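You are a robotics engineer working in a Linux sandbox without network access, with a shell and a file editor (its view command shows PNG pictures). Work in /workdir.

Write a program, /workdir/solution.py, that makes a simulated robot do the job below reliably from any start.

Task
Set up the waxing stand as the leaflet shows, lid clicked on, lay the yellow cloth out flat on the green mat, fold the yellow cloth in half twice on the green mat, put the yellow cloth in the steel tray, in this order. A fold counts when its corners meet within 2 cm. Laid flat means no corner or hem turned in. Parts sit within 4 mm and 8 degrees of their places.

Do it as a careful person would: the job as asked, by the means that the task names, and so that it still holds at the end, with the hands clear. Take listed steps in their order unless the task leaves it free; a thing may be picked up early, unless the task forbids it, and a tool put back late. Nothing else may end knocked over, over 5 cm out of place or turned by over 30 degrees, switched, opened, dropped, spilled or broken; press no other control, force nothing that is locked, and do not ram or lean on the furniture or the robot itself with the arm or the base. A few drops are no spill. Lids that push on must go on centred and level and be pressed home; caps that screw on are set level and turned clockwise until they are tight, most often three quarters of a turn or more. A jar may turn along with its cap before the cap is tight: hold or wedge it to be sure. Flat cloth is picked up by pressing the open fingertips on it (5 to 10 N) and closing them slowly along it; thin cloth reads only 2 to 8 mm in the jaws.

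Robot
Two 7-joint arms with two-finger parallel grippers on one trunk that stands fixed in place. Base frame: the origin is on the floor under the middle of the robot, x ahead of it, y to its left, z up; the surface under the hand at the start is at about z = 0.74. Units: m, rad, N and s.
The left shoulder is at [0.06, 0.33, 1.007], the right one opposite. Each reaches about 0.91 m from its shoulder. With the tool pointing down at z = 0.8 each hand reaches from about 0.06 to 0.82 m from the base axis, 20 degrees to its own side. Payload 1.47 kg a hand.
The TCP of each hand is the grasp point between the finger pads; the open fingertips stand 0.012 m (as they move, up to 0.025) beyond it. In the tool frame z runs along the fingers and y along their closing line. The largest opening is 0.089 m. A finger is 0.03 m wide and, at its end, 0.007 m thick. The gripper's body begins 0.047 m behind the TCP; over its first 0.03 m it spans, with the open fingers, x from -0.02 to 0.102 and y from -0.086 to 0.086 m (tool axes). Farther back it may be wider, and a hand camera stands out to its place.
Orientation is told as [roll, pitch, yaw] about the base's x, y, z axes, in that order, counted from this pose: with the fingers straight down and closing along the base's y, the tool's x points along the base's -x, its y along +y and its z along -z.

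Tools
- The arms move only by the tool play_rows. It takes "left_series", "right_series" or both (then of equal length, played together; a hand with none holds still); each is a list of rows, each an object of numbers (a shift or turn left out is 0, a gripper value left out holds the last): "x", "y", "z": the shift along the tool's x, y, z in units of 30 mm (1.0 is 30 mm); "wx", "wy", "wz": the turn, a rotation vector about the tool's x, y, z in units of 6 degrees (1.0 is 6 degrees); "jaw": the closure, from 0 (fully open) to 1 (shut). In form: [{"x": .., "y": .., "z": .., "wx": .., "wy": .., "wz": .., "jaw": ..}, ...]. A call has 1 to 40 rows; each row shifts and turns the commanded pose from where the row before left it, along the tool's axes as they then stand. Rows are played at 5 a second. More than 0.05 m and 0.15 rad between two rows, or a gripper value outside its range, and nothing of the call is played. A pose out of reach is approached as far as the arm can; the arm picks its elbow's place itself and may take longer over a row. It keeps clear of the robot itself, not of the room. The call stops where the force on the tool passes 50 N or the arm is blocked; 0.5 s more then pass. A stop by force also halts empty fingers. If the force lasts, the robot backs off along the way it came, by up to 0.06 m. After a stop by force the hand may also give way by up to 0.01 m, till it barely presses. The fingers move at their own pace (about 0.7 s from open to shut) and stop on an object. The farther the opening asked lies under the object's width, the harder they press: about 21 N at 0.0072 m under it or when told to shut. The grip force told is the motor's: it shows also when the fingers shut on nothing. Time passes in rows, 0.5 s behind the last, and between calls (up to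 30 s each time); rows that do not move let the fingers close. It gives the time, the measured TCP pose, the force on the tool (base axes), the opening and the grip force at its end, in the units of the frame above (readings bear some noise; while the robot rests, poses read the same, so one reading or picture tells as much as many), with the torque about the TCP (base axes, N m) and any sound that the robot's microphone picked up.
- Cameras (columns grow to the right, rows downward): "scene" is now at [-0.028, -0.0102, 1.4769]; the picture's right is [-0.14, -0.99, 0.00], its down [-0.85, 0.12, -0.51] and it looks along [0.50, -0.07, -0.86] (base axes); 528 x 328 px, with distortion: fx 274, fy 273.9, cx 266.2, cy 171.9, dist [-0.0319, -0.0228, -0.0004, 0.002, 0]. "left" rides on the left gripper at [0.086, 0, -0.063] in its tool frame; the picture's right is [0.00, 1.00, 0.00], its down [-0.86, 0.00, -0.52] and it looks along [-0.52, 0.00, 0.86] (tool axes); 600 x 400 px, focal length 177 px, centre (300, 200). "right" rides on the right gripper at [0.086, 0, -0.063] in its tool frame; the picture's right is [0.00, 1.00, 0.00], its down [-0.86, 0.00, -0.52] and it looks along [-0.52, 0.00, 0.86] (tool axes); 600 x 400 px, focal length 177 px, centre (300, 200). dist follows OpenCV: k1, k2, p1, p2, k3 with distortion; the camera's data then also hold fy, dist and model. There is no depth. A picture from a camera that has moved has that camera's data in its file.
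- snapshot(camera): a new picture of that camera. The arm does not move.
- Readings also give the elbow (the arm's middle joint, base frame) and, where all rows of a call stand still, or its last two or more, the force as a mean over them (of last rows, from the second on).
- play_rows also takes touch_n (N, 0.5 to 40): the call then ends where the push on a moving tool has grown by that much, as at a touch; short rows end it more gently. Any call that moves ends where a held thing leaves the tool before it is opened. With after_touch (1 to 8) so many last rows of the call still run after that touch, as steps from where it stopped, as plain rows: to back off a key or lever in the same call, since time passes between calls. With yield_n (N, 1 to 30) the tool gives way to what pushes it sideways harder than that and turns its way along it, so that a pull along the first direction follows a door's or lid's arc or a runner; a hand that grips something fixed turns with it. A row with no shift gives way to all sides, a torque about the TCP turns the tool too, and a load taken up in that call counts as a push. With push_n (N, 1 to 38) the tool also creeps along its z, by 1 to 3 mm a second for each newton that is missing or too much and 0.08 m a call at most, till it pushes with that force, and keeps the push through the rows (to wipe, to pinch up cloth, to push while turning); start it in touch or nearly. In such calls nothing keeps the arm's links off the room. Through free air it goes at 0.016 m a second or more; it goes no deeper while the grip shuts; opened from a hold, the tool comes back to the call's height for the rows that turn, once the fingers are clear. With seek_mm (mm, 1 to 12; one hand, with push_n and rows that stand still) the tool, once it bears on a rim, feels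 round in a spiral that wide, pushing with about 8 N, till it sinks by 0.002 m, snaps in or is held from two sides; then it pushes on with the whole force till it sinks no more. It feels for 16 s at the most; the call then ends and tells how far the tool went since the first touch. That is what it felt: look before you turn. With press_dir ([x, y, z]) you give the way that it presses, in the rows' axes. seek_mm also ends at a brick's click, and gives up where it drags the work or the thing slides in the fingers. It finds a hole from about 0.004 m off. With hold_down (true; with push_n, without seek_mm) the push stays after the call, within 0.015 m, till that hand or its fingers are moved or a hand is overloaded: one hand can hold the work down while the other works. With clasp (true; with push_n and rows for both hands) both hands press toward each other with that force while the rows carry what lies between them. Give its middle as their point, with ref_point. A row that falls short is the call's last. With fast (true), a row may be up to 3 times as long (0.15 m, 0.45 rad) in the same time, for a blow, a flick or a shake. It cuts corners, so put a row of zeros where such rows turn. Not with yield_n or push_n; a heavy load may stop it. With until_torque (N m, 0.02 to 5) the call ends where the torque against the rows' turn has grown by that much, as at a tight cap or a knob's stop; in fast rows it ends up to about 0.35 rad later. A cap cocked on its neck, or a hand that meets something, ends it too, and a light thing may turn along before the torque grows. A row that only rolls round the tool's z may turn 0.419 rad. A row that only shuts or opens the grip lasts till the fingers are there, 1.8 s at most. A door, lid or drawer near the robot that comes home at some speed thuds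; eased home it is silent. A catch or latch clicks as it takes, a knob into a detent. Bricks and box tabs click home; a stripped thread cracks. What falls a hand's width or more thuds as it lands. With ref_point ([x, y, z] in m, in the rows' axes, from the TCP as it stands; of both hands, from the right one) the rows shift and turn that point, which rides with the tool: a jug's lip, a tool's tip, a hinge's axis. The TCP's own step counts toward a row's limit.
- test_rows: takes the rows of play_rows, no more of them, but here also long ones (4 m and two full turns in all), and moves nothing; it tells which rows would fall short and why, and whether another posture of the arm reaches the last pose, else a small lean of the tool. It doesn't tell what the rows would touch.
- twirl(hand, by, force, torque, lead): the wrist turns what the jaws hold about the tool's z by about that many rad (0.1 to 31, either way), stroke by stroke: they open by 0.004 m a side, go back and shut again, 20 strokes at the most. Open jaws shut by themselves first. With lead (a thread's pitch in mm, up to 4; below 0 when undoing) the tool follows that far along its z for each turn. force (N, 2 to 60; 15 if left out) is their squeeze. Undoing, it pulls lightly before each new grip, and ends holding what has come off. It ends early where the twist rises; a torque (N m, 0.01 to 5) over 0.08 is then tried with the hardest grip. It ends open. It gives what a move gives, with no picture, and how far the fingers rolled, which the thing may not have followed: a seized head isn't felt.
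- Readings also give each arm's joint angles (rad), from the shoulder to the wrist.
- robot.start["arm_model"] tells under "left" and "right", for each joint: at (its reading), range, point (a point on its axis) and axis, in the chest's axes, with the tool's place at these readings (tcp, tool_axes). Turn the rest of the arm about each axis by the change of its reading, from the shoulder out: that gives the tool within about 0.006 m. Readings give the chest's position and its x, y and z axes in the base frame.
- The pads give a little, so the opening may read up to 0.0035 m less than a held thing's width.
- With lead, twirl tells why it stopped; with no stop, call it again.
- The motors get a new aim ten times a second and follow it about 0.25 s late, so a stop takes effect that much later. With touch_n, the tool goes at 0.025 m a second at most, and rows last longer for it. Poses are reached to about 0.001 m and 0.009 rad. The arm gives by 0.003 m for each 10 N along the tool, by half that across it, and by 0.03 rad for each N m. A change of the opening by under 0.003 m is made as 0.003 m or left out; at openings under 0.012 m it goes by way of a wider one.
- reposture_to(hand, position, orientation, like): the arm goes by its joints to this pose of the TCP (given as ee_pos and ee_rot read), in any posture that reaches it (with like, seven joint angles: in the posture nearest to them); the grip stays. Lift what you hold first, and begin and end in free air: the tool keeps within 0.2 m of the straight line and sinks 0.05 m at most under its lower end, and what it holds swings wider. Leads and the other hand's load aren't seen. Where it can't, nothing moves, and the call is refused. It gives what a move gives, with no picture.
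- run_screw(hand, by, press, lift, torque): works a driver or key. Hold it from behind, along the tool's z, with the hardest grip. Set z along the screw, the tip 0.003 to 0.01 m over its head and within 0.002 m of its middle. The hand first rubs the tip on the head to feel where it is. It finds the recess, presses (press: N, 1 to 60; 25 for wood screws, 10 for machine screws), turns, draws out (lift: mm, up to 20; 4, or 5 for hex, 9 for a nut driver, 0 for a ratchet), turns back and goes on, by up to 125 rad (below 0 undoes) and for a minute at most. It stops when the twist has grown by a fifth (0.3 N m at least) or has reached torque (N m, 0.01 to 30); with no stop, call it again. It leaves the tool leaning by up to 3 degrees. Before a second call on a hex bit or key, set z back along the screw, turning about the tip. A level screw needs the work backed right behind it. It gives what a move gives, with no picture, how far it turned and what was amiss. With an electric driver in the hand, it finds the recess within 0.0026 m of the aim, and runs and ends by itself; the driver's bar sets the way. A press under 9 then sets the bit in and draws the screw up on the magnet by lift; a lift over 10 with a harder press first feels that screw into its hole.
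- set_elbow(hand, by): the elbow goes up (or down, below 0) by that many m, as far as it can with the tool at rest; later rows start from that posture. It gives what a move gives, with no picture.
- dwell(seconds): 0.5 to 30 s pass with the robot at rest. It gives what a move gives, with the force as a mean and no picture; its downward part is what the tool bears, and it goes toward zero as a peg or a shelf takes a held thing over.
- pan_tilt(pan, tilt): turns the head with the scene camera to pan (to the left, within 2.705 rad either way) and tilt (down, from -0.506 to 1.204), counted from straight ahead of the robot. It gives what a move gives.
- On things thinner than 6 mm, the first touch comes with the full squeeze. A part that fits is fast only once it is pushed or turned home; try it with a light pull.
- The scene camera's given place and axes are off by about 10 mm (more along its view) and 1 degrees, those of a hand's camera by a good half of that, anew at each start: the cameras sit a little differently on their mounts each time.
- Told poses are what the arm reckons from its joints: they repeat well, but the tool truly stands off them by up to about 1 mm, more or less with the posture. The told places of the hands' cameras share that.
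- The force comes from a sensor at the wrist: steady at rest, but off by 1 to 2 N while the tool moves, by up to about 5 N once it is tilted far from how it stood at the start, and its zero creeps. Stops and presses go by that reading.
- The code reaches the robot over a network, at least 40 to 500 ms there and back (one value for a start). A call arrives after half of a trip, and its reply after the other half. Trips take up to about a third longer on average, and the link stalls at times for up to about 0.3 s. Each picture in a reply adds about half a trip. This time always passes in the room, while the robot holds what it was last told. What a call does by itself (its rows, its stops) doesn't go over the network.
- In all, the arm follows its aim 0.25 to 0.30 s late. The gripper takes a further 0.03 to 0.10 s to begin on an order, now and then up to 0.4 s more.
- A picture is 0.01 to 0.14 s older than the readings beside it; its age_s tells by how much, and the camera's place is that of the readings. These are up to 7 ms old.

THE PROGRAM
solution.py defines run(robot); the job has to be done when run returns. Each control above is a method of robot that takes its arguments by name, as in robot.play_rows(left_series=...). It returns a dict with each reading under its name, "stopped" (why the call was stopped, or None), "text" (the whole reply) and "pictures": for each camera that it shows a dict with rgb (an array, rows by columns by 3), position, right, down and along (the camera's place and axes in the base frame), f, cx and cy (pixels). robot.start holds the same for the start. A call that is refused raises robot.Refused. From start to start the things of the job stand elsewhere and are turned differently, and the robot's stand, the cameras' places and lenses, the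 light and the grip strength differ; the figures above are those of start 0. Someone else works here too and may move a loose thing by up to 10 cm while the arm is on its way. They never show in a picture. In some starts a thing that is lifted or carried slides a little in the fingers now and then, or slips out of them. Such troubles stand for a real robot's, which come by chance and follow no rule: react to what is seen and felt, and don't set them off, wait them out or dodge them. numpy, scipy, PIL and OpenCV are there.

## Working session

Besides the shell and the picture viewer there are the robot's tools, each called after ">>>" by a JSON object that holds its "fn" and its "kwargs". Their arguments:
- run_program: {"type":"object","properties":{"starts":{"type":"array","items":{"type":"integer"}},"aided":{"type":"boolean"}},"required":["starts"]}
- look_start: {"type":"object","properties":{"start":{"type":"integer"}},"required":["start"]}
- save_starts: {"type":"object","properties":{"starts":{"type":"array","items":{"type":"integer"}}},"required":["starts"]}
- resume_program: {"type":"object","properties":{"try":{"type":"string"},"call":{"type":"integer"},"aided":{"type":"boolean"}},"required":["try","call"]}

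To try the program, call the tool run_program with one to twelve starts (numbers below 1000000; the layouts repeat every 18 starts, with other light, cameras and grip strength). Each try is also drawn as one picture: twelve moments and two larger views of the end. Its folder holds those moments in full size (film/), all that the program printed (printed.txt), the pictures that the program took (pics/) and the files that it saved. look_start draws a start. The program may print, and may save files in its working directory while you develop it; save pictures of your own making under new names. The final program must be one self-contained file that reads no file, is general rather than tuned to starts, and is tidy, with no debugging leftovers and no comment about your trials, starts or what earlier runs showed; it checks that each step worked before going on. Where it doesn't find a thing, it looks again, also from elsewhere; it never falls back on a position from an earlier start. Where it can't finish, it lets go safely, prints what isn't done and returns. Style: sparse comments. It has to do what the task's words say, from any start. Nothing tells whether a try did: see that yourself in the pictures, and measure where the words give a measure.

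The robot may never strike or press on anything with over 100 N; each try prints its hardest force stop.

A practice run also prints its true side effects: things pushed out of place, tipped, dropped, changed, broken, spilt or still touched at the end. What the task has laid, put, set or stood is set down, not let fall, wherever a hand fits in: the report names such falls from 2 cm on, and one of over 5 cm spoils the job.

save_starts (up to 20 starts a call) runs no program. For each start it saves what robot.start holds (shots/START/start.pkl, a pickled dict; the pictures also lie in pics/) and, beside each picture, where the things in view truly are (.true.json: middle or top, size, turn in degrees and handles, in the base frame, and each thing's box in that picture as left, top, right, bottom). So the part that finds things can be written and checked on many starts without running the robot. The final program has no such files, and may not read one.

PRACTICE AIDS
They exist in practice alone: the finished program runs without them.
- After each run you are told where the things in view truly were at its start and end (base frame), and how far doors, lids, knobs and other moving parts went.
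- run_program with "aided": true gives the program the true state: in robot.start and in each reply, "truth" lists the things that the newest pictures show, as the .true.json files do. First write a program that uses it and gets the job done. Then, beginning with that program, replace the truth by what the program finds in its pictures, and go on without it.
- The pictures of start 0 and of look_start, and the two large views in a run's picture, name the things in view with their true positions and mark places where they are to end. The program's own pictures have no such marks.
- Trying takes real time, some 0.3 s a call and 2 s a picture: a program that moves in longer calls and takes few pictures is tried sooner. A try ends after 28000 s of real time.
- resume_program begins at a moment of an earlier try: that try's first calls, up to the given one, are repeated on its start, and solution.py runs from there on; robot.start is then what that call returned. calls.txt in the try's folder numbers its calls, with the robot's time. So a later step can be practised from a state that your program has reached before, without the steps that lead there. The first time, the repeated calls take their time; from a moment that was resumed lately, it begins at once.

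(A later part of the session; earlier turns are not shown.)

```bash
cd /workdir && cat dev/stand.py; cat dev/run_all.py dev/run_cloth.py dev/run_x.py dev/run_stand.py; cat f3.py; cat st.sh
```

```text
PLATE_TOP = 0.748
RING, SLOTS = -0.085, (0.005, 0.095)


class Part:
    """A part of the stand. Each grip is the turn of the hand against the part, the width and a cost."""

    def __init__(self, name, shape, height, grips, finger_floor, seat, foot, entry):
        self.name, self.shape, self.height, self.grips = name, shape, height, grips
        self.finger_floor, self.seat, self.foot, self.entry = finger_floor, seat, foot, entry
        self.seated = shape.lifted(foot - TABLE)

    def cloud(self, place, foot=TABLE):
        top = min(self.height, self.shape.points[:, 2].max() - TABLE + 0.003)
        return np.r_[prism(self.shape.outline, place, foot, foot + top),
                     prism(circle(0.009, 8), place, foot + top, foot + self.height)]


def all_round(width):
    return [(turn, width, 0) for turn in np.arange(24) * np.pi / 12]


REST = Shape(rectangle(0.016, 0.07), 0.788, 'blue', 0.2, solid_from=0.743)
REST.points[:, 2] = np.interp(np.abs(REST.points[:, 1]), [0.0215, 0.022, 0.027], [0.78, 0.789, 0.794])
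REST_GRIPS = [(np.pi / 2, 0.016, 0), (-np.pi / 2, 0.016, 0), (0, 0.07, 1.5), (np.pi, 0.07, 1.5)]
POT = Part('pot', Shape(circle(0.0237), 0.798, 'red', 0.25, rim=True), 0.058, all_round(0.05), 0.026,
           RING, PLATE_TOP, 0.03)
LID = Part('lid', Shape(circle(0.028), 0.756, 'red', 0.3, solid_from=0.742), 0.016, all_round(0.056), 0.0025,
           RING, 0.798, 0.02)
DAUBER = Part('dauber', Shape(circle(0.0205), 0.78, 'orange', 0.15), 0.074, all_round(0.018), 0.045, RING, 0.774, 0.05)
RESTS = [Part(name, REST, 0.054, REST_GRIPS, 0.017, slot, PLATE_TOP, 0.024)
         for name, slot in zip(('first rest', 'second rest'), SLOTS)]
BILLET = Part('billet', Shape(rectangle(0.14, 0.04), 0.764, 'bright', 0.4, cell=0.003), 0.024,
              [(0, 0.04, 0), (np.pi, 0.04, 0)], 0.003, np.mean(SLOTS), 0.788, 0.024)
BILLET.seated = Shape(BILLET.shape.outline, 0.812, 'warm', 0.04, cell=0.003)
PARTS = [POT, LID, DAUBER, *RESTS, BILLET]


class Stand:
    """Sets up the waxing stand with the left hand."""
    hand = 'left'

    def __init__(self, site):
        self.site, self.body = site, site.body
        self.plate = None
        self.loose = {}
        self.pot_offset = np.zeros(3)
        self.left = list(PARTS)

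    def overview(self, attempt=0):
        site = self.site
        spots = ([(0.12, 0.22, 1.6, 0), (0.12, 0.42, 3.1, 0.35), (-0.03, 0.38, 0.6, 0)],
                 [(0.1, 0.05, 1.0, 0), (0.18, 0.3, 3.1, 0.45), (0.05, 0.5, 4.6, 0)])[attempt % 2]
        return [site.look_from(self.hand, at(site.mat[:2] + (x, y), TABLE + 0.31), yaw, np.array([lean, 0]), jaw=1)
                for x, y, yaw, lean in spots]

    def area(self):
        return self.site.mat[:2] + [-0.2, -0.15], self.site.mat[:2] + [0.36, 0.7]

    def find_parts(self, views):
        self.loose.clear()
        for shape in dict.fromkeys(part.shape for part in reversed(self.left)):
            parts = [part for part in self.left if part.shape is shape]
            for part, place in zip(parts, shape.search(views, *self.area(), len(parts), self.taken_up)):
                self.note(part, shape.fit(views, place, (3, 2))[0])

    def taken_up(self, xy):
        """Where no further part can be standing."""
        taken = self.site.behind_leaflet(xy)
        for place, half in [(self.plate, (0.125, 0.05))] + [
                (self.loose[p.name], p.shape.outline.max(0) + 0.005) for p in self.left if p.name in self.loose]:
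            taken |= np.all(np.abs(turned(xy - place[:2], -place[2])) < half, -1)
        return taken

    def note(self, part, place):
        self.loose[part.name] = place
        self.site.obstacles[part.name] = part.cloud(place)

    def find_plate(self, views):
        site = self.site
        for place in PLATE.search(views, *self.area()):
            views = [site.look_from(self.hand, at(placed([[along, 0.0]], place)[0], TABLE + 0.21), place[2] + np.pi / 2)
                     for along in (-0.06, 0.06)]
            place, share = PLATE.fit(views, place)
            if share > 0.5:
                self.plate = min((place + [0, 0, turn] for turn in (0, np.pi)), key=lambda p: -self.slot_marks(views, p))
                site.obstacles['plate'] = np.r_[
                    prism(circle(0.032), self.seat(RING), PLATE_TOP, 0.77),
                    np.concatenate([prism(rectangle(0.028, 0.084), self.seat(s), PLATE_TOP, 0.762) for s in SLOTS])]
                return True
        return False

    @staticmethod
    def slot_marks(views, place):
        """How much straight edge there is where the outer slot would be with the plate lying this way round."""
        across = np.arange(-0.018, 0.0181, 0.001) + SLOTS[1]
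        grid = np.stack(np.meshgrid(across, np.linspace(-0.03, 0.03, 25), [0.758]), -1)[:, :, 0]
        total = 0
        for view in views:
            px = view.project(placed(grid, place))
            if view.shows(px).all():
                total += np.abs(np.median(np.diff(sample(view.tone('bright'), px), axis=1), axis=0)).sum()
        return total

    def seat(self, along):
        return np.r_[placed([[along, 0.0]], self.plate)[0], self.plate[2]]

    def target(self, part):
        return self.seat(part.seat) + {LID: 1, DAUBER: 0.5}.get(part, 0) * self.pot_offset

    def survey(self, mat_views):
        site = self.site
        for attempt in range(3):
            views = self.overview(attempt)
            site.calibrate(self.hand, mat_views + views)
            if site.leaflet is None:
                site.note_leaflet(views + mat_views[-1:])
            if self.plate is not None or self.find_plate(views):
                self.find_parts(views)
                if len(self.loose) == len(self.left):
                    return
        if self.plate is None:
            raise Trouble('the base plate is not to be seen')

    def inspect(self, shape, place, within):
        """Finds an outline from straight above, near the given place."""
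        long = shape.radius > 0.05
        yaw = place[2] + np.pi / 2 if long else None
        if long and np.cos(yaw - azimuth(self.hand, place)) > 0:
            yaw += np.pi
        for _ in range(3):
            view = self.site.look_from(self.hand, at(place, shape.z + (0.2 if long else 0.16)), yaw, jaw=0)
            found = shape.near([view], place, within)
            if found is None or np.linalg.norm(found[:2] - place[:2]) < 0.008:
                break
            place = found
        return found

    def locate(self, part):
        for attempt in range(4):
            place = self.inspect(part.shape, self.loose[part.name], 0.02) if part.name in self.loose else None
            if place is not None:
                self.note(part, place)
                return place
            self.find_parts(self.overview(attempt))
        raise Trouble(f'the {part.name} is not to be found')

    def holds(self, part, place, foot, turns, width, lean):
        """Poses of the hand that hold the part at this place."""
        depth, drop = min(0.012, part.height / 2), 0.015 * abs(np.sin(lean))
        for turn in turns:
            yaw = own_yaw(self.hand, place, place[2] + turn)
            pose = Pose(at(place, foot + part.finger_floor + depth * np.cos(lean) + drop), yaw, lean * heading(yaw))
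            yield pose.shifted((depth - fingertip(width)) * pose.R[:, 2])

    def cost(self, pose, width, cloud, lift):
        cost = max(strain(self.hand, pose), strain(self.hand, pose.shifted(lift * UP)))
        if np.isfinite(cost):
            room = min(self.site.room(pose.shifted(z * UP), width, cloud) for z in (0, lift / 2))
            cost += 300 * max(0, 0.012 - room) + 50 * (room < 0.001)
        return cost + 0.15 * abs(pose.yaw - self.body.aim[self.hand].yaw)

    def plan(self, part, place, foot):
        """The best pair of poses for taking the part and for setting it in."""
        cloud, seat = self.site.cloud(but=[part.name]), self.target(part)
        around = self.site.cloud(but=[part.name, 'plate'] + [p.name for p in PARTS if p.seat == part.seat])
        best = (np.inf,)
        for lean in sorted(np.arange(-0.9, 0.91, 0.075), key=abs):
            if 5 * abs(lean) > best[0]:
                break
            for width in {grip[1] for grip in part.grips}:
                turns, _, extra = zip(*(grip for grip in part.grips if grip[1] == width))
                gap = min(OPENING, width + 0.022)
                take = min((self.cost(p, gap, cloud, part.height), i, p)
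                           for i, p in enumerate(self.holds(part, place, foot, turns, width, lean)))
                if take[0] < best[0]:
                    put = min((self.cost(p, width + 0.012, around, 0.04), i, p)
                              for i, p in enumerate(self.holds(part, seat, part.foot, turns, width, lean)))
                    best = min(best, (take[0] + put[0] + extra[0], width, gap, take[2], put[2]), key=lambda b: b[0])
        if not np.isfinite(best[0]):
            raise Trouble(f'the {part.name} is out of reach')
        return best[1:]

    def take(self, part, shape, place, foot):
        """Grips the part if it is still at its place; gives its width and the poses here and at its seat."""
        body, site, hand = self.body, self.site, self.hand
        width, gap, take, put = self.plan(part, place, foot)
        above = take.shifted((part.height - part.finger_floor + 0.012) * UP)
        if not site.travel(hand, above, floor=0.85, jaw=jaw_for(gap), but=[part.name]):
            return None
        now = shape.near([site.look(hand)], place, 0.006)
        log('check', part.name, now is not None and (now - place).round(4), 'lean', take.lean.round(2), 'w', width)
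        if now is None or np.linalg.norm(now[:2] - place[:2]) > 0.0045:
            return None
        if self.lower(take, 6, step=0.01) < 0.002:
            body.grip([hand], np.linspace(jaw_for(gap), jaw_for(width - 0.01), 5))
            body.grip([hand], [1])
            if self.holding(width):
                return width, take, put
            body.grip([hand], [jaw_for(gap)] * 3)
        body.go(hand, above)
        return None

    def lower(self, goal, force, step=0.004):
        """Goes down until the hand bears on something, twice to be sure; gives its height over the goal."""
        height = np.inf
        for _ in range(4):
            arrived = self.body.go(self.hand, goal, step=step, rest=1, touch_n=force)
            before, height = height, self.body.pose(self.hand).p[2] - goal.p[2]
            if arrived or before - height < 0.002:
                break
        return height

    def holding(self, width):
        return abs(self.body.width(self.hand) - width + 0.001) < 0.004 and 'left the tool' not in str(self.body.state['stopped'])

    def carry(self, part, width, foot, put):
        site, here = self.site, self.body.aim[self.hand]
        cloud = site.cloud(but=['leaflet'])
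        path = np.linspace(here.p[:2], put.p[:2], 20)
        near = np.linalg.norm(cloud[:, None, :2] - path, axis=-1).min(1) < part.shape.radius + 0.03
        floor = cloud[near, 2].max(initial=TABLE) + 0.018 + here.p[2] - foot
        self.body.go(self.hand, here.shifted(0.02 * UP), step=0.01)
        arrived = self.holding(width) and site.travel(self.hand, put.shifted((part.entry + 0.008) * UP), floor, step=0.03)
        return arrived and self.holding(width)

    def set_in(self, part, put):
        """Lowers the held part into its seat; tells whether it went in."""
        body, hand = self.body, self.hand
        height = self.lower(put.shifted(-0.005 * UP), 4) - 0.005
        log('touch', part.name, round(height, 4))
        if height > (0.011 if part is BILLET else 0.007):
            body.grip([hand], [1] * 3, push_n=8, seek_mm=6, press_dir=[float(v) for v in -put.R[2]])
            height = body.pose(hand).p[2] - put.p[2]
            log('seek', part.name, (body.pose(hand).p - put.p).round(4), body.force(hand))
        return height < (0.016 if part in (POT, DAUBER) else 0.012)

    def press(self, snaps, most):
        """Presses down a millimetre at a time until the lid is heard to snap."""
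        start = self.body.aim[self.hand]
        for depth in np.arange(0.001, 0.013, 0.001):
            if self.body.snaps > snaps or self.body.force(self.hand)[2] > most:
                break
            self.body.go(self.hand, start.shifted(-depth * UP), rest=1)

    def press_lid_home(self, place, snaps):
        pose = min((Pose(at(place, LID.seated.z + fingertip(0.036)), own_yaw(self.hand, place, yaw), lean)
                    for yaw in np.arange(12) * np.pi / 6 for lean in [(0, 0)]),
                   key=lambda p: self.cost(p, 0.036, self.site.cloud(but=['pot', 'lid']), 0.03))
        self.site.travel(self.hand, pose.shifted(0.025 * UP), jaw=jaw_for(0.036), but=['pot', 'lid'])
        self.lower(pose.shifted(-0.003 * UP), 4)
        self.press(snaps, 30)
        self.body.go(self.hand, pose.shifted(0.03 * UP), step=0.015)

    def let_go(self, part, width):
        body, hand = self.body, self.hand
        if body.force(hand)[2] > 3:
            body.go(hand, body.pose(hand))
        body.grip([hand], [jaw_for(width + 0.012)] * 3)
        body.go(hand, body.aim[hand].shifted((part.height - part.finger_floor + 0.02) * UP), step=0.015)

    def put_back(self, part, width, take):
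        body, hand = self.body, self.hand
        body.go(hand, body.aim[hand].shifted(0.02 * UP), step=0.01)
        self.site.travel(hand, take.shifted(0.02 * UP), floor=body.aim[hand].p[2] + 0.02, step=0.03)
        self.lower(take.shifted(-0.004 * UP), 4)
        self.let_go(part, width)

    def fit(self, part):
        body, site, hand = self.body, self.site, self.hand
        seat, snaps, misplaced = self.seat(part.seat), body.snaps, None
        for _ in range(7):
            shape, place, foot = misplaced or (part.shape, self.locate(part), TABLE)
            grip = self.take(part, shape, place, foot)
            if grip is None:
                continue
            width, take, put = grip
            truth(self, part, 'taken')
            misplaced = None
            site.obstacles.pop(part.name, None)
            carried = self.carry(part, width, foot, put)
            truth(self, part, 'carried' if carried else 'LOST')
            if not (carried and self.set_in(part, put)):
                if self.holding(width):
                    self.put_back(part, width, take)
                continue
            if part is LID:
                self.press(snaps, 18)
            self.let_go(part, width)
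            site.obstacles[part.name] = part.cloud(seat, part.foot)
            place = self.inspect(part.seated, seat, 0.008 if part is not BILLET else 0.02)
            log('seen', part.name, place is not None and (place - seat).round(4))
            truth(self, part, 'set')
            if place is None:
                self.loose.pop(part.name, None)
            elif part in (DAUBER, BILLET) and np.linalg.norm(place[:2] - self.target(part)[:2]) > 0.0024:
                misplaced = part.seated, place, part.foot
            else:
                for _ in range(2):
                    if part is LID and body.snaps == snaps:
                        self.press_lid_home(place, snaps)
                if part is LID and body.snaps == snaps:
                    raise Trouble('the lid did not click on')
                if part in (POT, LID):
                    self.pot_offset = np.r_[place[:2] - seat[:2], 0]
                return
        raise Trouble(f'the {part.name} could not be set in')

    def set_up(self):
        while self.left:
            self.fit(self.left[0])
            self.loose.pop(self.left.pop(0).name, None)
@guarded
def run(robot):
    import os
    START[0]=int(os.getcwd().split('start')[1]); LIMIT[0]=850
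    b=Body(robot);site=Site(b)
    site.find_mat()
    st=Stand(site);st.survey(site.study_mat('left'))
    st.set_up(); site.park('left')
    site.study_mat('right'); site.park('right'); checkpoint(site,'assembled'); log('STAGE assembled',round(b.state['clock']),'kind',START[0]%3)
    Cloth(site).finish(); log('STAGE DONE',round(b.state['clock']))
@guarded
def run(robot):
    LIMIT[0]=430
    b,site,c=calibrated(robot)
    WIDTH2[0]=(0.036,0.054)[[0,1,2,3,5,8,9,10,11,13,15,17].index(START[0])%2]; log('STAGE w2',WIDTH2[0])
    LIMIT[0]+=b.state['clock']
    c.finish(); log('STAGE DONE',round(b.state['clock']))
@guarded
def run(robot):
    b,site,c=resume(robot,'098_start9'); checkpoint(site,'')
    seen=c.survey(); c.tray=np.array([0.418,-0.461,-0.124])
    c.aside('left')
    if variant()%2: c.attempt(c.stow2,seen)
    else: c.attempt(c.stow,seen,0.031)
    c.look_at('right',c.tray,-3); stage('tray')
def run(robot):
    b=Body(robot);site=Site(b)
    site.find_mat();log('mat',site.mat)
    views=site.study_mat('left');log('mat',site.mat,site.mounts)
    st=Stand(site);st.survey(views);log('mat',site.mat,site.mounts,'leaflet',site.leaflet,'plate',st.plate,st.loose)
    st.set_up()
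    site.park('left');site.look('scene')
import glob,re,sys,numpy as np
C=lambda l:np.array(eval(re.search(r'\[\[.*\]\]',l).group(0)))
for f in sorted(glob.glob('runs/%s_*/log.txt'%sys.argv[1])):
    L=open(f).read().split('\n'); order=None
    for i,l in enumerate(L):
        if ' heap ' in l and not any('stow' in m for m in L[i-30:i]): order=None
        if ' fold 2 ' in l:
            o=C([m for m in L[:i] if 'TRUE' in m and '[[' in m][-1])
            order=sorted(range(4),key=lambda k:(o[k,1]<o[:,1].mean(),-o[k,2]))
            g=lambda o:' '.join('(%3d,%4d,%3d)'%(*((o[k]-o.mean(0))[:2]*1000).round(),(o[k,2]-0.743)*1000) for k in order)
            print(f[5:-8],[m.split('STAGE')[1] for m in L[:9] if 'w2' in m],re.search(r'\] (left|right) \S{3,5}',l).group(0),'\n   before',g(o)); on=1
        if not order: continue
        if ' lifted ' in l and on: print('      ',l.split('lifted')[1],end='')
        if ' lengths ' in l and on: print(' ',l.split('lengths')[1].replace('.',''),end='')
        if 'TRUE hang' in l and on: print('\n   hang  ',g(C(l)),end='')
        m=re.search(r'STAGE (fold2|tray) open (0\.\d+) (\[.*?\])',l)
        if m:
            t=[x for x in L[:i] if 'TRUE' in x and '[[' in x][-1]; o=C(t); on=0
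            nxt=[x for x in L[i+1:i+4] if 'STAGE over' in x]
            print('\n'*(m.group(1)=='fold2')+'   %-6s'%m.group(1),g(o) if t.split()[0]==l.split()[0] else '', 'max',max(eval(m.group(3))), nxt[0].split('over')[1] if nxt else '')
        if 'STAGE rough' in l: order=None
for d in $(ls -d runs/$1_start* | sort -t t -k4 -n); do [ -n "$2" ] && ! echo " $2 " | grep -q " ${d##*start} " && continue; python3 - $d "${3:-zzzz}" <<'PY'
import re,sys
out=[];reach=0
for l in open(sys.argv[1]+'/log.txt'):
    w=l.split()
    if len(w)<3 or re.search(sys.argv[2],l): continue
    if 'out of reach' in l: reach+=1; continue
    t=None
    if w[2]=='STAGE':
        k=w[3]
        m=re.search(r'open ([\d.]+) (\[.*?\]).*top (-?\d+)',l)
        if k in('drawn','opened','rocked','down'): continue
        if m:
            o,D,top=m.group(1),eval(m.group(2)),m.group(3)
            if k=='iron': t='i%s/%s'%(o[1:] if o[0]=='0' else o,top)
            elif k=='fold1': t='\n  %s F1 %s %s'%(w[1],o,sorted(D)[:2])
            elif k in('fold2','tray'): t='%s %s max%d'%(k.upper(),o,max(D))
            else: t=('\n  %s '%w[1] if k=='rough' else '')+'%s %s/%s'%(k,o,top)
        else: t=' '.join(w[3:]).replace('. ',' ').replace('.]',']')
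    elif w[2]=='flat?': t=re.sub(r'\s+',' ',' '.join(w[2:]).replace('. ',' ').replace('.]',']'))
    elif w[2]=='CRASH': t='CRASH'
    elif 'Error' in l or 'Trouble:' in l: t=l.strip()[-90:]
    elif 'force' in l and '>>' in l: t='FORCE'
    if t:
        if reach: out.append('<reach x%d>'%reach); reach=0
        out.append(t)
print('==',sys.argv[1][5:],' '.join(out))
PY
done
```

```bash
cd /workdir && sed -n 240,264p dev/cloth.py; echo ------; diff dev/cloth_v13.py dev/cloth.py | head -220; cat ed.py
```

```text
    def rise(self, hands, by=0.04, **options):
        self.body.follow({h: [drawn_in(h, self.body.aim[h].shifted(by * UP))] for h in hands}, step=0.02, **options)

    def land(self, pinches, push, top=LYING):
        """Sets the open pads down; tells whether there is room for both hands."""
        poses, cloud = {}, self.site.cloud()
        for hand, pinch in pinches.items():
            other = [self.site.other_hand(hand)] * (len(pinches) == 1) + [hand_points(p, pinch.width) for p in poses.values()]
            poses[hand] = self.pinch_pose(hand, pinch, top + 0.004, np.concatenate([cloud] + other))
        if len(poses) == 2 and hands_apart(poses, pinch.width) < 0.008:
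            log('too close')
            return False
        self.press(poses, {h: jaw_for(p.width) for h, p in pinches.items()}, push)
        return True

    def pinch(self, pinches, push=9, top=LYING, **options):
        """Pinches up the cloth and lifts it a little; tells whether each of the hands has it."""
        return self.land(pinches, push, top) and self.gather(pinches, push, **options)

    def close(self, pinches, push):
        jaws = {h: jaw_for(p.width) for h, p in pinches.items()}
        if not any(p.step for p in pinches.values()):
            self.level_pads(jaws, push)
        self.landed.update({h: self.body.aim[h] for h in pinches})
        self.drag({h: p.shift * p.way for h, p in pinches.items()}, {h: np.linspace(j, 1, 9)[1:] for h, j in jaws.items()}, push)
------
127c127
<         self.end = 1 if site.mat[0] < 0.46 else -1
---
>         self.end = 1 if site.mat[0] < 0.51 else -1
471c471
<         return bool(pinch) and self.pinch({'right': pinch}) and self.lay_back()
---
>         return bool(pinch) and self.pinch({'right': pinch}) and self.lay_down(end)
473,478c473,477
<     def lay_back(self):
<         """Lays the hanging cloth down so that its free hem, which comes out clean, lies ready to be taken."""
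<         end = self.end
<         gap = self.lay(0.21 * end, -0.09 * end, CLOTH - 0.04, CLOTH - 0.03, YAWS)
<         self.carry(self.pair(-0.14 if end > 0 else min(0.18, 0.82 - self.centre[0]), 0.785, gap, YAWS))
<         self.let_go(*HANDS, away=(-0.01 * end, 0))
---
>     def lay_down(self, end):
>         """Lays the hanging cloth down toward that end of the mat; the free hem, at the other end, comes out clean."""
>         gap = self.lay(-0.21 * end, 0.09 * end, CLOTH - 0.04, CLOTH - 0.03, YAWS)
>         self.carry(self.pair(np.clip(0.18 * end, 0.26 - self.centre[0], 0.82 - self.centre[0]), 0.785, gap, YAWS))
>         self.let_go(*HANDS, away=(0.01 * end, 0))
481,482c480,482
<     def take_hem(self, seen, end, flap=FLAP):
<         pinches = {h: self.corner_pinch(h, seen, [end, side], end, flap) for h, side in SIDE.items()}
---
>     def lay_anew(self, seen, end):
>         """Takes the hem at that end by its corners, if they lie open, and lays the cloth down again."""
>         pinches = {h: self.corner_pinch(h, seen, [end, side], end, FLAP) for h, side in SIDE.items()}
484c484,485
<                 abs(np.linalg.norm(pinches['left'].middle - pinches['right'].middle) - CLOTH + 0.026) < 0.03 and self.pinch(pinches))
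---
>                 abs(np.linalg.norm(pinches['left'].middle - pinches['right'].middle) - CLOTH + 0.026) < 0.03 and
>                 self.pinch(pinches) and self.lay_down(end))
486,495c487,489
<     def turn_round(self, seen):
<         return self.take_hem(seen, -self.end) and self.lay_back()
< 
<     def spread(self, seen, kind=0):
<         """Lays the cloth down from the corners of a clean hem, the flap beyond the pinches pointing outward."""
<         flap, path = [(0.032, ((0.036, 0.028, 0), (0, 0.001, 0))),
<                       (0.047, ((0.052, 0.043, 0), (0, 0.001, 0))),
<                       (0.032, ((0.026, 0.03, 0.9), (0.012, 0.014, 0.9), (0, 0, 0))),
<                       (0.047, ((0.04, 0.034, 0.6), (0.008, 0.008, 0.6), (0, 0, 0)))][kind]
<         if not self.take_hem(seen, self.end, flap):
---
>     def tug(self, seen, end, push=7):
>         """Drags the cloth by the corners of its clean hem, under shut fingertips, so that the rest falls flat behind it."""
>         if seen.share < 0.6:
497,508d490
<         outward = np.array([self.end, 0])
<         stop = self.end * (CLOTH / 2 - flap - 0.055 - path[0][0])
<         gap = self.lay(-0.22 * self.end, stop + (path[0][0] - 0.045) * self.end, CLOTH - flap - 0.004, CLOTH - 0.014, YAWS)
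<         low = {h: self.touching(h, self.spot(stop, side * gap / 2, 0)[:2], YAWS[h], 0, LYING + 0.003) for h, side in SIDE.items()}
<         self.carry({h: [drawn_in(h, swung(p, lean * outward).shifted(at(on * outward, z))) for on, z, lean in path] for h, p in low.items()}, step=0.01)
<         refresh('left'); cloth_truth('landed')
<         self.unpinch(outward, 0.04)
<         self.rise(HANDS)
<         return True
< 
<     def tug(self, seen, end, goal, push=7):
<         """Drags the cloth by the two corners of a hem, under shut fingertips, till that hem lies so far from the mat's middle."""
511a494
>         ahead = self.site.mat[0] + end * (MAT_SIDE / 2 - 0.021)
516c499
<             there = np.array([min(self.centre[0] + end * (goal - 0.009), 0.86), aside + side * (CLOTH / 2 - 0.018)])
---
>             there = np.array([ahead, aside + side * (CLOTH / 2 - 0.018)])
529,530c512,513
<     def unpinch(self, outward=np.zeros(2), width=0.068, push=7):
<         """Opens the pads along the cloth, so that they draw the ridges flat; only the outward ones move, if there are such."""
---
>     def unpinch(self, width, push=7):
>         """Opens the pads along the cloth, so that they draw the ridges flat."""
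532,547c515,518
<         for begin, opening in ((0, 0.02), (0.02, width)):
<             jaws = np.linspace(jaw_for(max(begin, 0.012)), jaw_for(opening), 8 if begin else 5)
<             self.drag({h: outward * (opening - begin) / 2 for h in HANDS}, {h: jaws for h in HANDS}, push)
<             if not begin:
<                 self.level_pads({h: jaws[-1] for h in HANDS}, push)
<         return jaws[-1]
< 
<     def iron(self, points, outward, by, apart=0.0, push=8, width=0.044):
<         """Draws out the ridge behind the hem at these points, between the pads of each hand; two hands also pull apart."""
<         if not self.land({h: Pinch.inside(p, -outward, 0.008, 0.008 + width, YAWS[h]) for h, p in points.items()}, push):
<             return False
<         self.level_pads({h: jaw_for(width) for h in points}, push)
<         jaws = np.pad(np.linspace(jaw_for(width), jaw_for(width + by), 7)[1:], (0, 3), 'edge')
<         self.drag({h: outward * by / 2 + [0, SIDE[h] * apart] for h in points}, {h: jaws for h in points}, push)
<         self.rise(points)
<         return True
---
>         for jaws in (np.linspace(jaw_for(0.012), jaw_for(0.02), 5), np.linspace(jaw_for(0.02), jaw_for(width), 8)):
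>             self.drag({h: np.zeros(2) for h in HANDS}, {h: jaws for h in HANDS}, push)
>             self.level_pads({h: jaws[-1] for h in HANDS}, push)
>         self.rise(HANDS)
549,551c520,523
<     def shortfall(self, seen, first):
<         """Three points on the hem after that corner, by how much the cloth is too short there, and the way outward."""
<         a, b = seen.corners()[1][[first, (first + 1) % 4]]
---
>     @staticmethod
>     def shortfall(seen, first):
>         """By how much the cloth is too short from three points on the hem after that corner."""
>         a, b = seen.corners()[1][[first, first + 1]]
553,576c525,526
<         points = [seen.crossing(p, outward, 0.01) for p in np.linspace(a + 0.06 * (b - a), b + 0.06 * (a - b), 3)]
<         return points, np.array([CLOTH - (p - seen.crossing(p, -outward, 0.01)) @ outward for p in points]), outward
< 
<     def smooth(self, seen):
<         """Draws out the hem that was held, at its corners and in its middle, till the cloth has its full length."""
<         tried = np.zeros(2)
<         while seen.share > 0.88 and tried.sum() < 4:
<             points, short, outward = self.shortfall(seen, 1 - self.end)
<             bent = CLOTH - self.outline(seen)[0][1 - self.end]
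<             lacks = np.array([max(short[0], short[2], bent + 0.002), short[1]])
<             due = lacks - 0.006 * tried + [0.01 * (tried.sum() == 0), 0]
<             log('short', (short * 1000).round(), 'bent', round(bent * 1000), due.argmax())
<             if due.max() < 0.005 or lacks.max() < 0.005 or short.max() > 0.045:
<                 break
<             by = np.clip(lacks[due.argmax()] + 0.012, 0.02, 0.04)
<             if due.argmax():
<                 hand = min(HANDS, key=lambda h: abs(np.linalg.norm(points[1] - SHOULDER[h][:2]) - 0.48))
<                 self.aside(HANDS[hand == 'left'])
<                 self.iron({hand: points[1]}, outward, by)
<             else:
<                 self.iron(dict(zip(HANDS, points[::-2 * self.end])), outward, by, np.clip(bent / 2 + 0.004, 0.003, 0.012))
<             tried[due.argmax()] += 1
<             seen = self.survey(); stage('iron')
<         return seen
---
>         return [CLOTH - (seen.crossing(p, outward, 0.01) - seen.crossing(p, -outward, 0.01)) @ outward
>                 for p in np.linspace(a + 0.06 * (b - a), b + 0.06 * (a - b), 3)]
587c537
<     def parted_evenly(self, way):
---
>     def parted_evenly(self, way, width):
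591c541
<         if not any(abs(a - b) > 0.017 + self.slack or a + b < 0.262 - self.slack for a, b in lengths):
---
>         if not any(abs(a - b) > 0.019 + self.slack or a + b < CLOTH - width - 0.014 - self.slack for a, b in lengths):
594,595c544
<         self.unpinch()
<         self.rise(HANDS)
---
>         self.unpinch(width + 0.025)
598c547
<     def fold(self, way, end):
---
>     def fold(self, way, end, draw=0.0):
602,604c551,557
<         for xy, z, rest in (((0, 0), top, 0), (shift - 0.19 * way, top, 3), (shift - 0.16 * way, top - 0.035, 0), (shift, 0.005, 0)):
<             self.carry({h: [self.leaning(h, p.shifted(at(xy, z)))] for h, p in self.pinched.items()}, step=0.02, rest=rest)
<             if rest: refresh('right'); cloth_truth('hang')
---
>         path = [(0.19 + draw, top), (0.16 + draw, top - 0.035)] + [(draw + 0.015, 0.025), (0.015, 0.02)] * bool(draw) + [(0, 0.005)]
>         if draw:
>             self.carry({h: [self.leaning(h, p.shifted(0.045 * UP))] for h, p in self.pinched.items()}, step=0.02, rest=1)
>             outward = unit(self.fingertips('left') - self.fingertips('right')); [self.hem_lengths(h, way, side * outward) for h, side in SIDE.items()]
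>         for xy, z in [((0, 0), top)] + [(shift - back * way, z) for back, z in path]:
>             self.carry({h: [self.leaning(h, p.shifted(at(xy, z)))] for h, p in self.pinched.items()}, step=0.02, rest=2 * (z == top))
>             if z == top: refresh('right'); cloth_truth('hang')
617c570
<     def fold_once(self, seen, width=0.038):
---
>     def fold_once(self, seen, width=0.054):
621c574
<             middles[hand] = (far + near) / 2 + 0.3 * self.end * (CLOTH * unit(far - near) - (far - near))
---
>             middles[hand] = (far + near) / 2 - 0.3 * self.end * (CLOTH * unit(far - near) - (far - near))
626c579
<         if not (self.pinch(pinches) and self.parted_evenly(ahead)):
---
>         if not (self.pinch(pinches) and self.parted_evenly(ahead, width)):
638c591
<     def fold_again(self, seen, width=0.035, back=0.01):
---
>     def fold_again(self, seen, width=0.035, back=0.015):
639a593
>         width = WIDTH2[0]
645c599
<         hem, fold = seen.crossing(hem, -ahead), seen.crossing(fold, ahead)
---
>         hem, fold = seen.crossing(hem + 0.002 * left, -ahead), seen.crossing(fold + 0.002 * left, ahead)
663c617
<         if not (self.gather(pinches, 7) and self.parted_evenly(left)):
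---
>         if not (self.gather(pinches, 7) and self.parted_evenly(left, width)):
665c619
<         self.fold(-left, (hem + fold) / 2 - 0.06 * left)
---
>         self.fold(-left, (hem + fold) / 2 - 0.085 * left, 0.04)
736c690
<         short, blunt = [self.shortfall(seen, first)[1] for first in (0, 1)], self.outline(seen)[1]
---
>         short, blunt = [self.shortfall(seen, first) for first in (0, 1)], self.outline(seen)[1]
763,764c717,718
<         for count in range(8):
<             if not (seen and (count % 3 or not count and seen.share > 0.8) and self.attempt(self.turn_round, seen)):
---
>         for count in range(9):
>             if not (seen and (count % 3 or not count and seen.share > 0.8) and self.attempt(self.lay_anew, seen, self.end)):
767,770c721,724
<             spread = self.attempt(self.spread, seen)
<             seen = self.survey(); stage('spread')
<             if spread:
<                 seen = self.smooth(seen)
---
>             if self.attempt(self.lay_anew, seen, -self.end):
>                 seen = self.survey(); stage('anew')
>                 self.attempt(self.tug, seen, self.end)
>             seen = self.survey(); stage('tug')
773c727
<             self.slack += 0.0005
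---
>             self.slack += 0.0004
778c732
<         for times, step in ((1, self.fold_once), (2, self.fold_again), (2, self.settle)):
---
>         for times, step in ((1, self.fold_once), (2, self.fold_again)):
781c735,738
class Ed:
    def __init__(s,f): s.f=f; s.s=open(f).read()
    def rep(s,a,b,n=1):
        assert s.s.count(a)==n,(a,s.s.count(a)); s.s=s.s.replace(a,b)
    def between(s,a,b,new):
        i=s.s.index(a); j=s.s.index(b,i) if b else len(s.s); s.s=s.s[:i]+new+s.s[j:]
    def save(s): open(s.f,'w').write(s.s)
```

```bash
cd /workdir && ls runs | sed 's/_start.*//' | sort | uniq -c | tail -22 | tr '\n' ' '; for r in 110 111 112 113; do python3 f3.py $r | cut -c1-150; done | head -230
```

```text
      1 093       1 094      12 095      12 096      12 097      12 098       1 099       1 100       1 101       1 102       1 103       1 104       1 105       1 106      12 107      12 108      12 109      12 110      12 111      12 112      12 113      12 114 110_start0 [] ] right 0.1 
   before ( -7, 157,  3) ( -9, 160,  2) (  9,-159,  2) (  9,-158,  1)
        [0.0032, 0.0021]   left [146 147]   right [149 140]
   hang   (  7,  10, 26) (-11,  15, 22) (  4, -12, 29) ( -1, -13, 21)
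   fold2  ( 19,  24,  0) ( -3,  -9,  1) (-14,  -1,  1) ( -2, -15,  1) max 44  [ -64.  -27. -137.    6.] 0.119
110_start10 [] ] right 0.1 
   before ( -2, 162,  2) (  1, 155,  1) (  3,-160,  1) ( -3,-156,  1)
        [0.002, 0.002]   left [146 143]   right [140 142]
   hang   (  4,  18, 31) (-11,  -4, 26) (  1,  -8, 22) (  7,  -7, 36)
   fold2  ( -7,   3,  1) ( -6,   5,  1) ( 10,   5,  1) (  3, -13,  1) max 20  [-3.  5.  8. -2.] 0.263
   tray    max 20  [-1.  8.  5. -7.] 0.256
110_start2 [] ] right 0.1 
   before (  0, 160,  2) (  1, 157,  1) (  0,-159,  4) ( -1,-159,  3)
        [0.0029, 0.002]   left [146 143]   right [141 144]
   hang   ( 10,  19, 26) ( -6,   9, 25) (  9, -13, 29) (-14, -14, 25)
   fold2  (  8,   8,  3) (  2,   5,  2) (  1, -16,  0) (-11,   4,  1) max 25  [ 0. 12.  1. -1.] 0.263
   tray    max 14  [-1.  7.  6. -9.] 0.259
110_start3 [] ] right 0.1 
   before ( -3, 161,  2) ( -2, 156,  1) (  3,-161,  1) (  2,-155,  1)
        [0.0, 0.0]        [0.0, 0.0]        [0.0, 0.0]
   fold2  (  5, 150,  1) (  2, 148,  1) ( -5,-153,  1) ( -3,-146,  2) max 303  [-5.  4. -8.  0.] 0.497
110_start3 [] ] right 0.1 
   before (  2, 148,  1) (  5, 150,  1) ( -3,-146,  2) ( -5,-153,  1)
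        [0.002, 0.002]   left [151 142]   right [142 139]
   hang   (-13,   1, 24) ( 27,  13, 20) (  4,  -5, 43) (-17,  -8, 24)
   fold2  (-12,   9,  2) ( 33,  20,  1) ( -5, -36,  1) (-15,   8,  1) max 68  [ 6.  3. -2. -0.] 0.268
   tray    max 26  [-4. -7. 11. -8.] 0.256
110_start5 [] ] right 0.1 
   before (  5, 159,  2) (  8, 158,  1) ( -6,-159,  3) ( -6,-159,  2)
        [0.0, 0.0021]        [0.0021]   left [151 161]   right [143 137]
   hang   ( 18,   7, 18) ( -2,   5, 23) (-10,  -4, 38) ( -8,  -7, 21)
   fold2  ( 10,  10,  1) (  2,   3,  3) (-11, -15,  1) ( -2,   4,  1) max 33  [-1. 11. 16.  1.] 0.267
110_start8 [] ] right 0.1 
   before ( -2, 160,  2) (  1, 157,  1) (  2,-158,  2) ( -1,-159,  1)
        [0.0032, 0.0021]   left [142 149]   right [143 143]
   hang   (  6,   5, 24) ( -5,  13, 21) (  6,  -9, 27) ( -7, -11, 21)
   fold2  (  1,   3,  3) (  0,   5,  1) ( -1, -10,  1) (  1,   2,  1) max 15  [-0.  4.  3.  5.] 0.261
110_start9 [] ] right 0.1 
   before (  2, 158,  2) (  1, 159,  1) ( -4,-157,  4) (  0,-160,  1)
        [0.0025, 0.002]   left [147 152]   right [143 147]
   hang   (  0,  18, 36) ( -1,  22, 25) ( -3, -22, 33) (  4, -18, 24)
   fold2  ( 12,  -1, 12) ( 14,   3,  0) (-26,   2,  2) ( -2,  -5, -2) max 40  [ -40.  -74. -106.  -81.] 0.093
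112_start112 [] ] right 0.1 
   before ( -1, 158,  4) ( -2, 160,  2) ( -2,-158,  1) (  3,-160,  1)
        [0.0019, 0.0016]   left [148 159]   right [147 143]
   hang   (-34,  29, 31) ( 45,   2,  3) (-53,   9, 33) ( 41, -41,  1)
   fold2  (-36,  -6,  2) ( 46,  29,  1) (-47,  -6,  3) ( 38, -18,  1) max 99  [13. 35. -1. 17.] 0.322
112_start117 [] ] right 0.1 
   before ( -6, 155,  8) ( -8, 161,  1) (  7,-158,  2) (  8,-158,  1)
        [0.003, 0.0019]   left [147 156]   right [145 143]
   hang   (  1,  24, 34) ( -7,   6, 20) (  5, -14, 28) (  1, -17, 22)
   fold2  (  0,  -6,  9) ( -5,   5,  6) (  6,  -3,  1) (  0,   5,  1) max 14  [6. 7. 7. 9.] 0.268

   fold2  ( -3, -11,  7) ( -4,   5,  8) (  7,   1,  1) (  1,   6,  1) max 18  [ 4.  6.  6. 11.] 0.269
   tray    max 22  [-1.  2.  1. -4.] 0.249
112_start125 [] ] left 0.08 
   before (  0, 156,  1) ( -1, 161,  1) (  3,-157,  4) ( -2,-160,  1)
        [0.002, 0.0015]   left [141 152]   right [145 149]
   hang   ( 75, -28,  1) (-53,  46, 30) (-32,  20, 27) ( 10, -40,  1)
   fold2  ( 79,  -2,  1) (-52,  16,  1) (-39,   0,  1) ( 13, -14,  1) max 132  [25. 80.  6. -6.] 0.331
```

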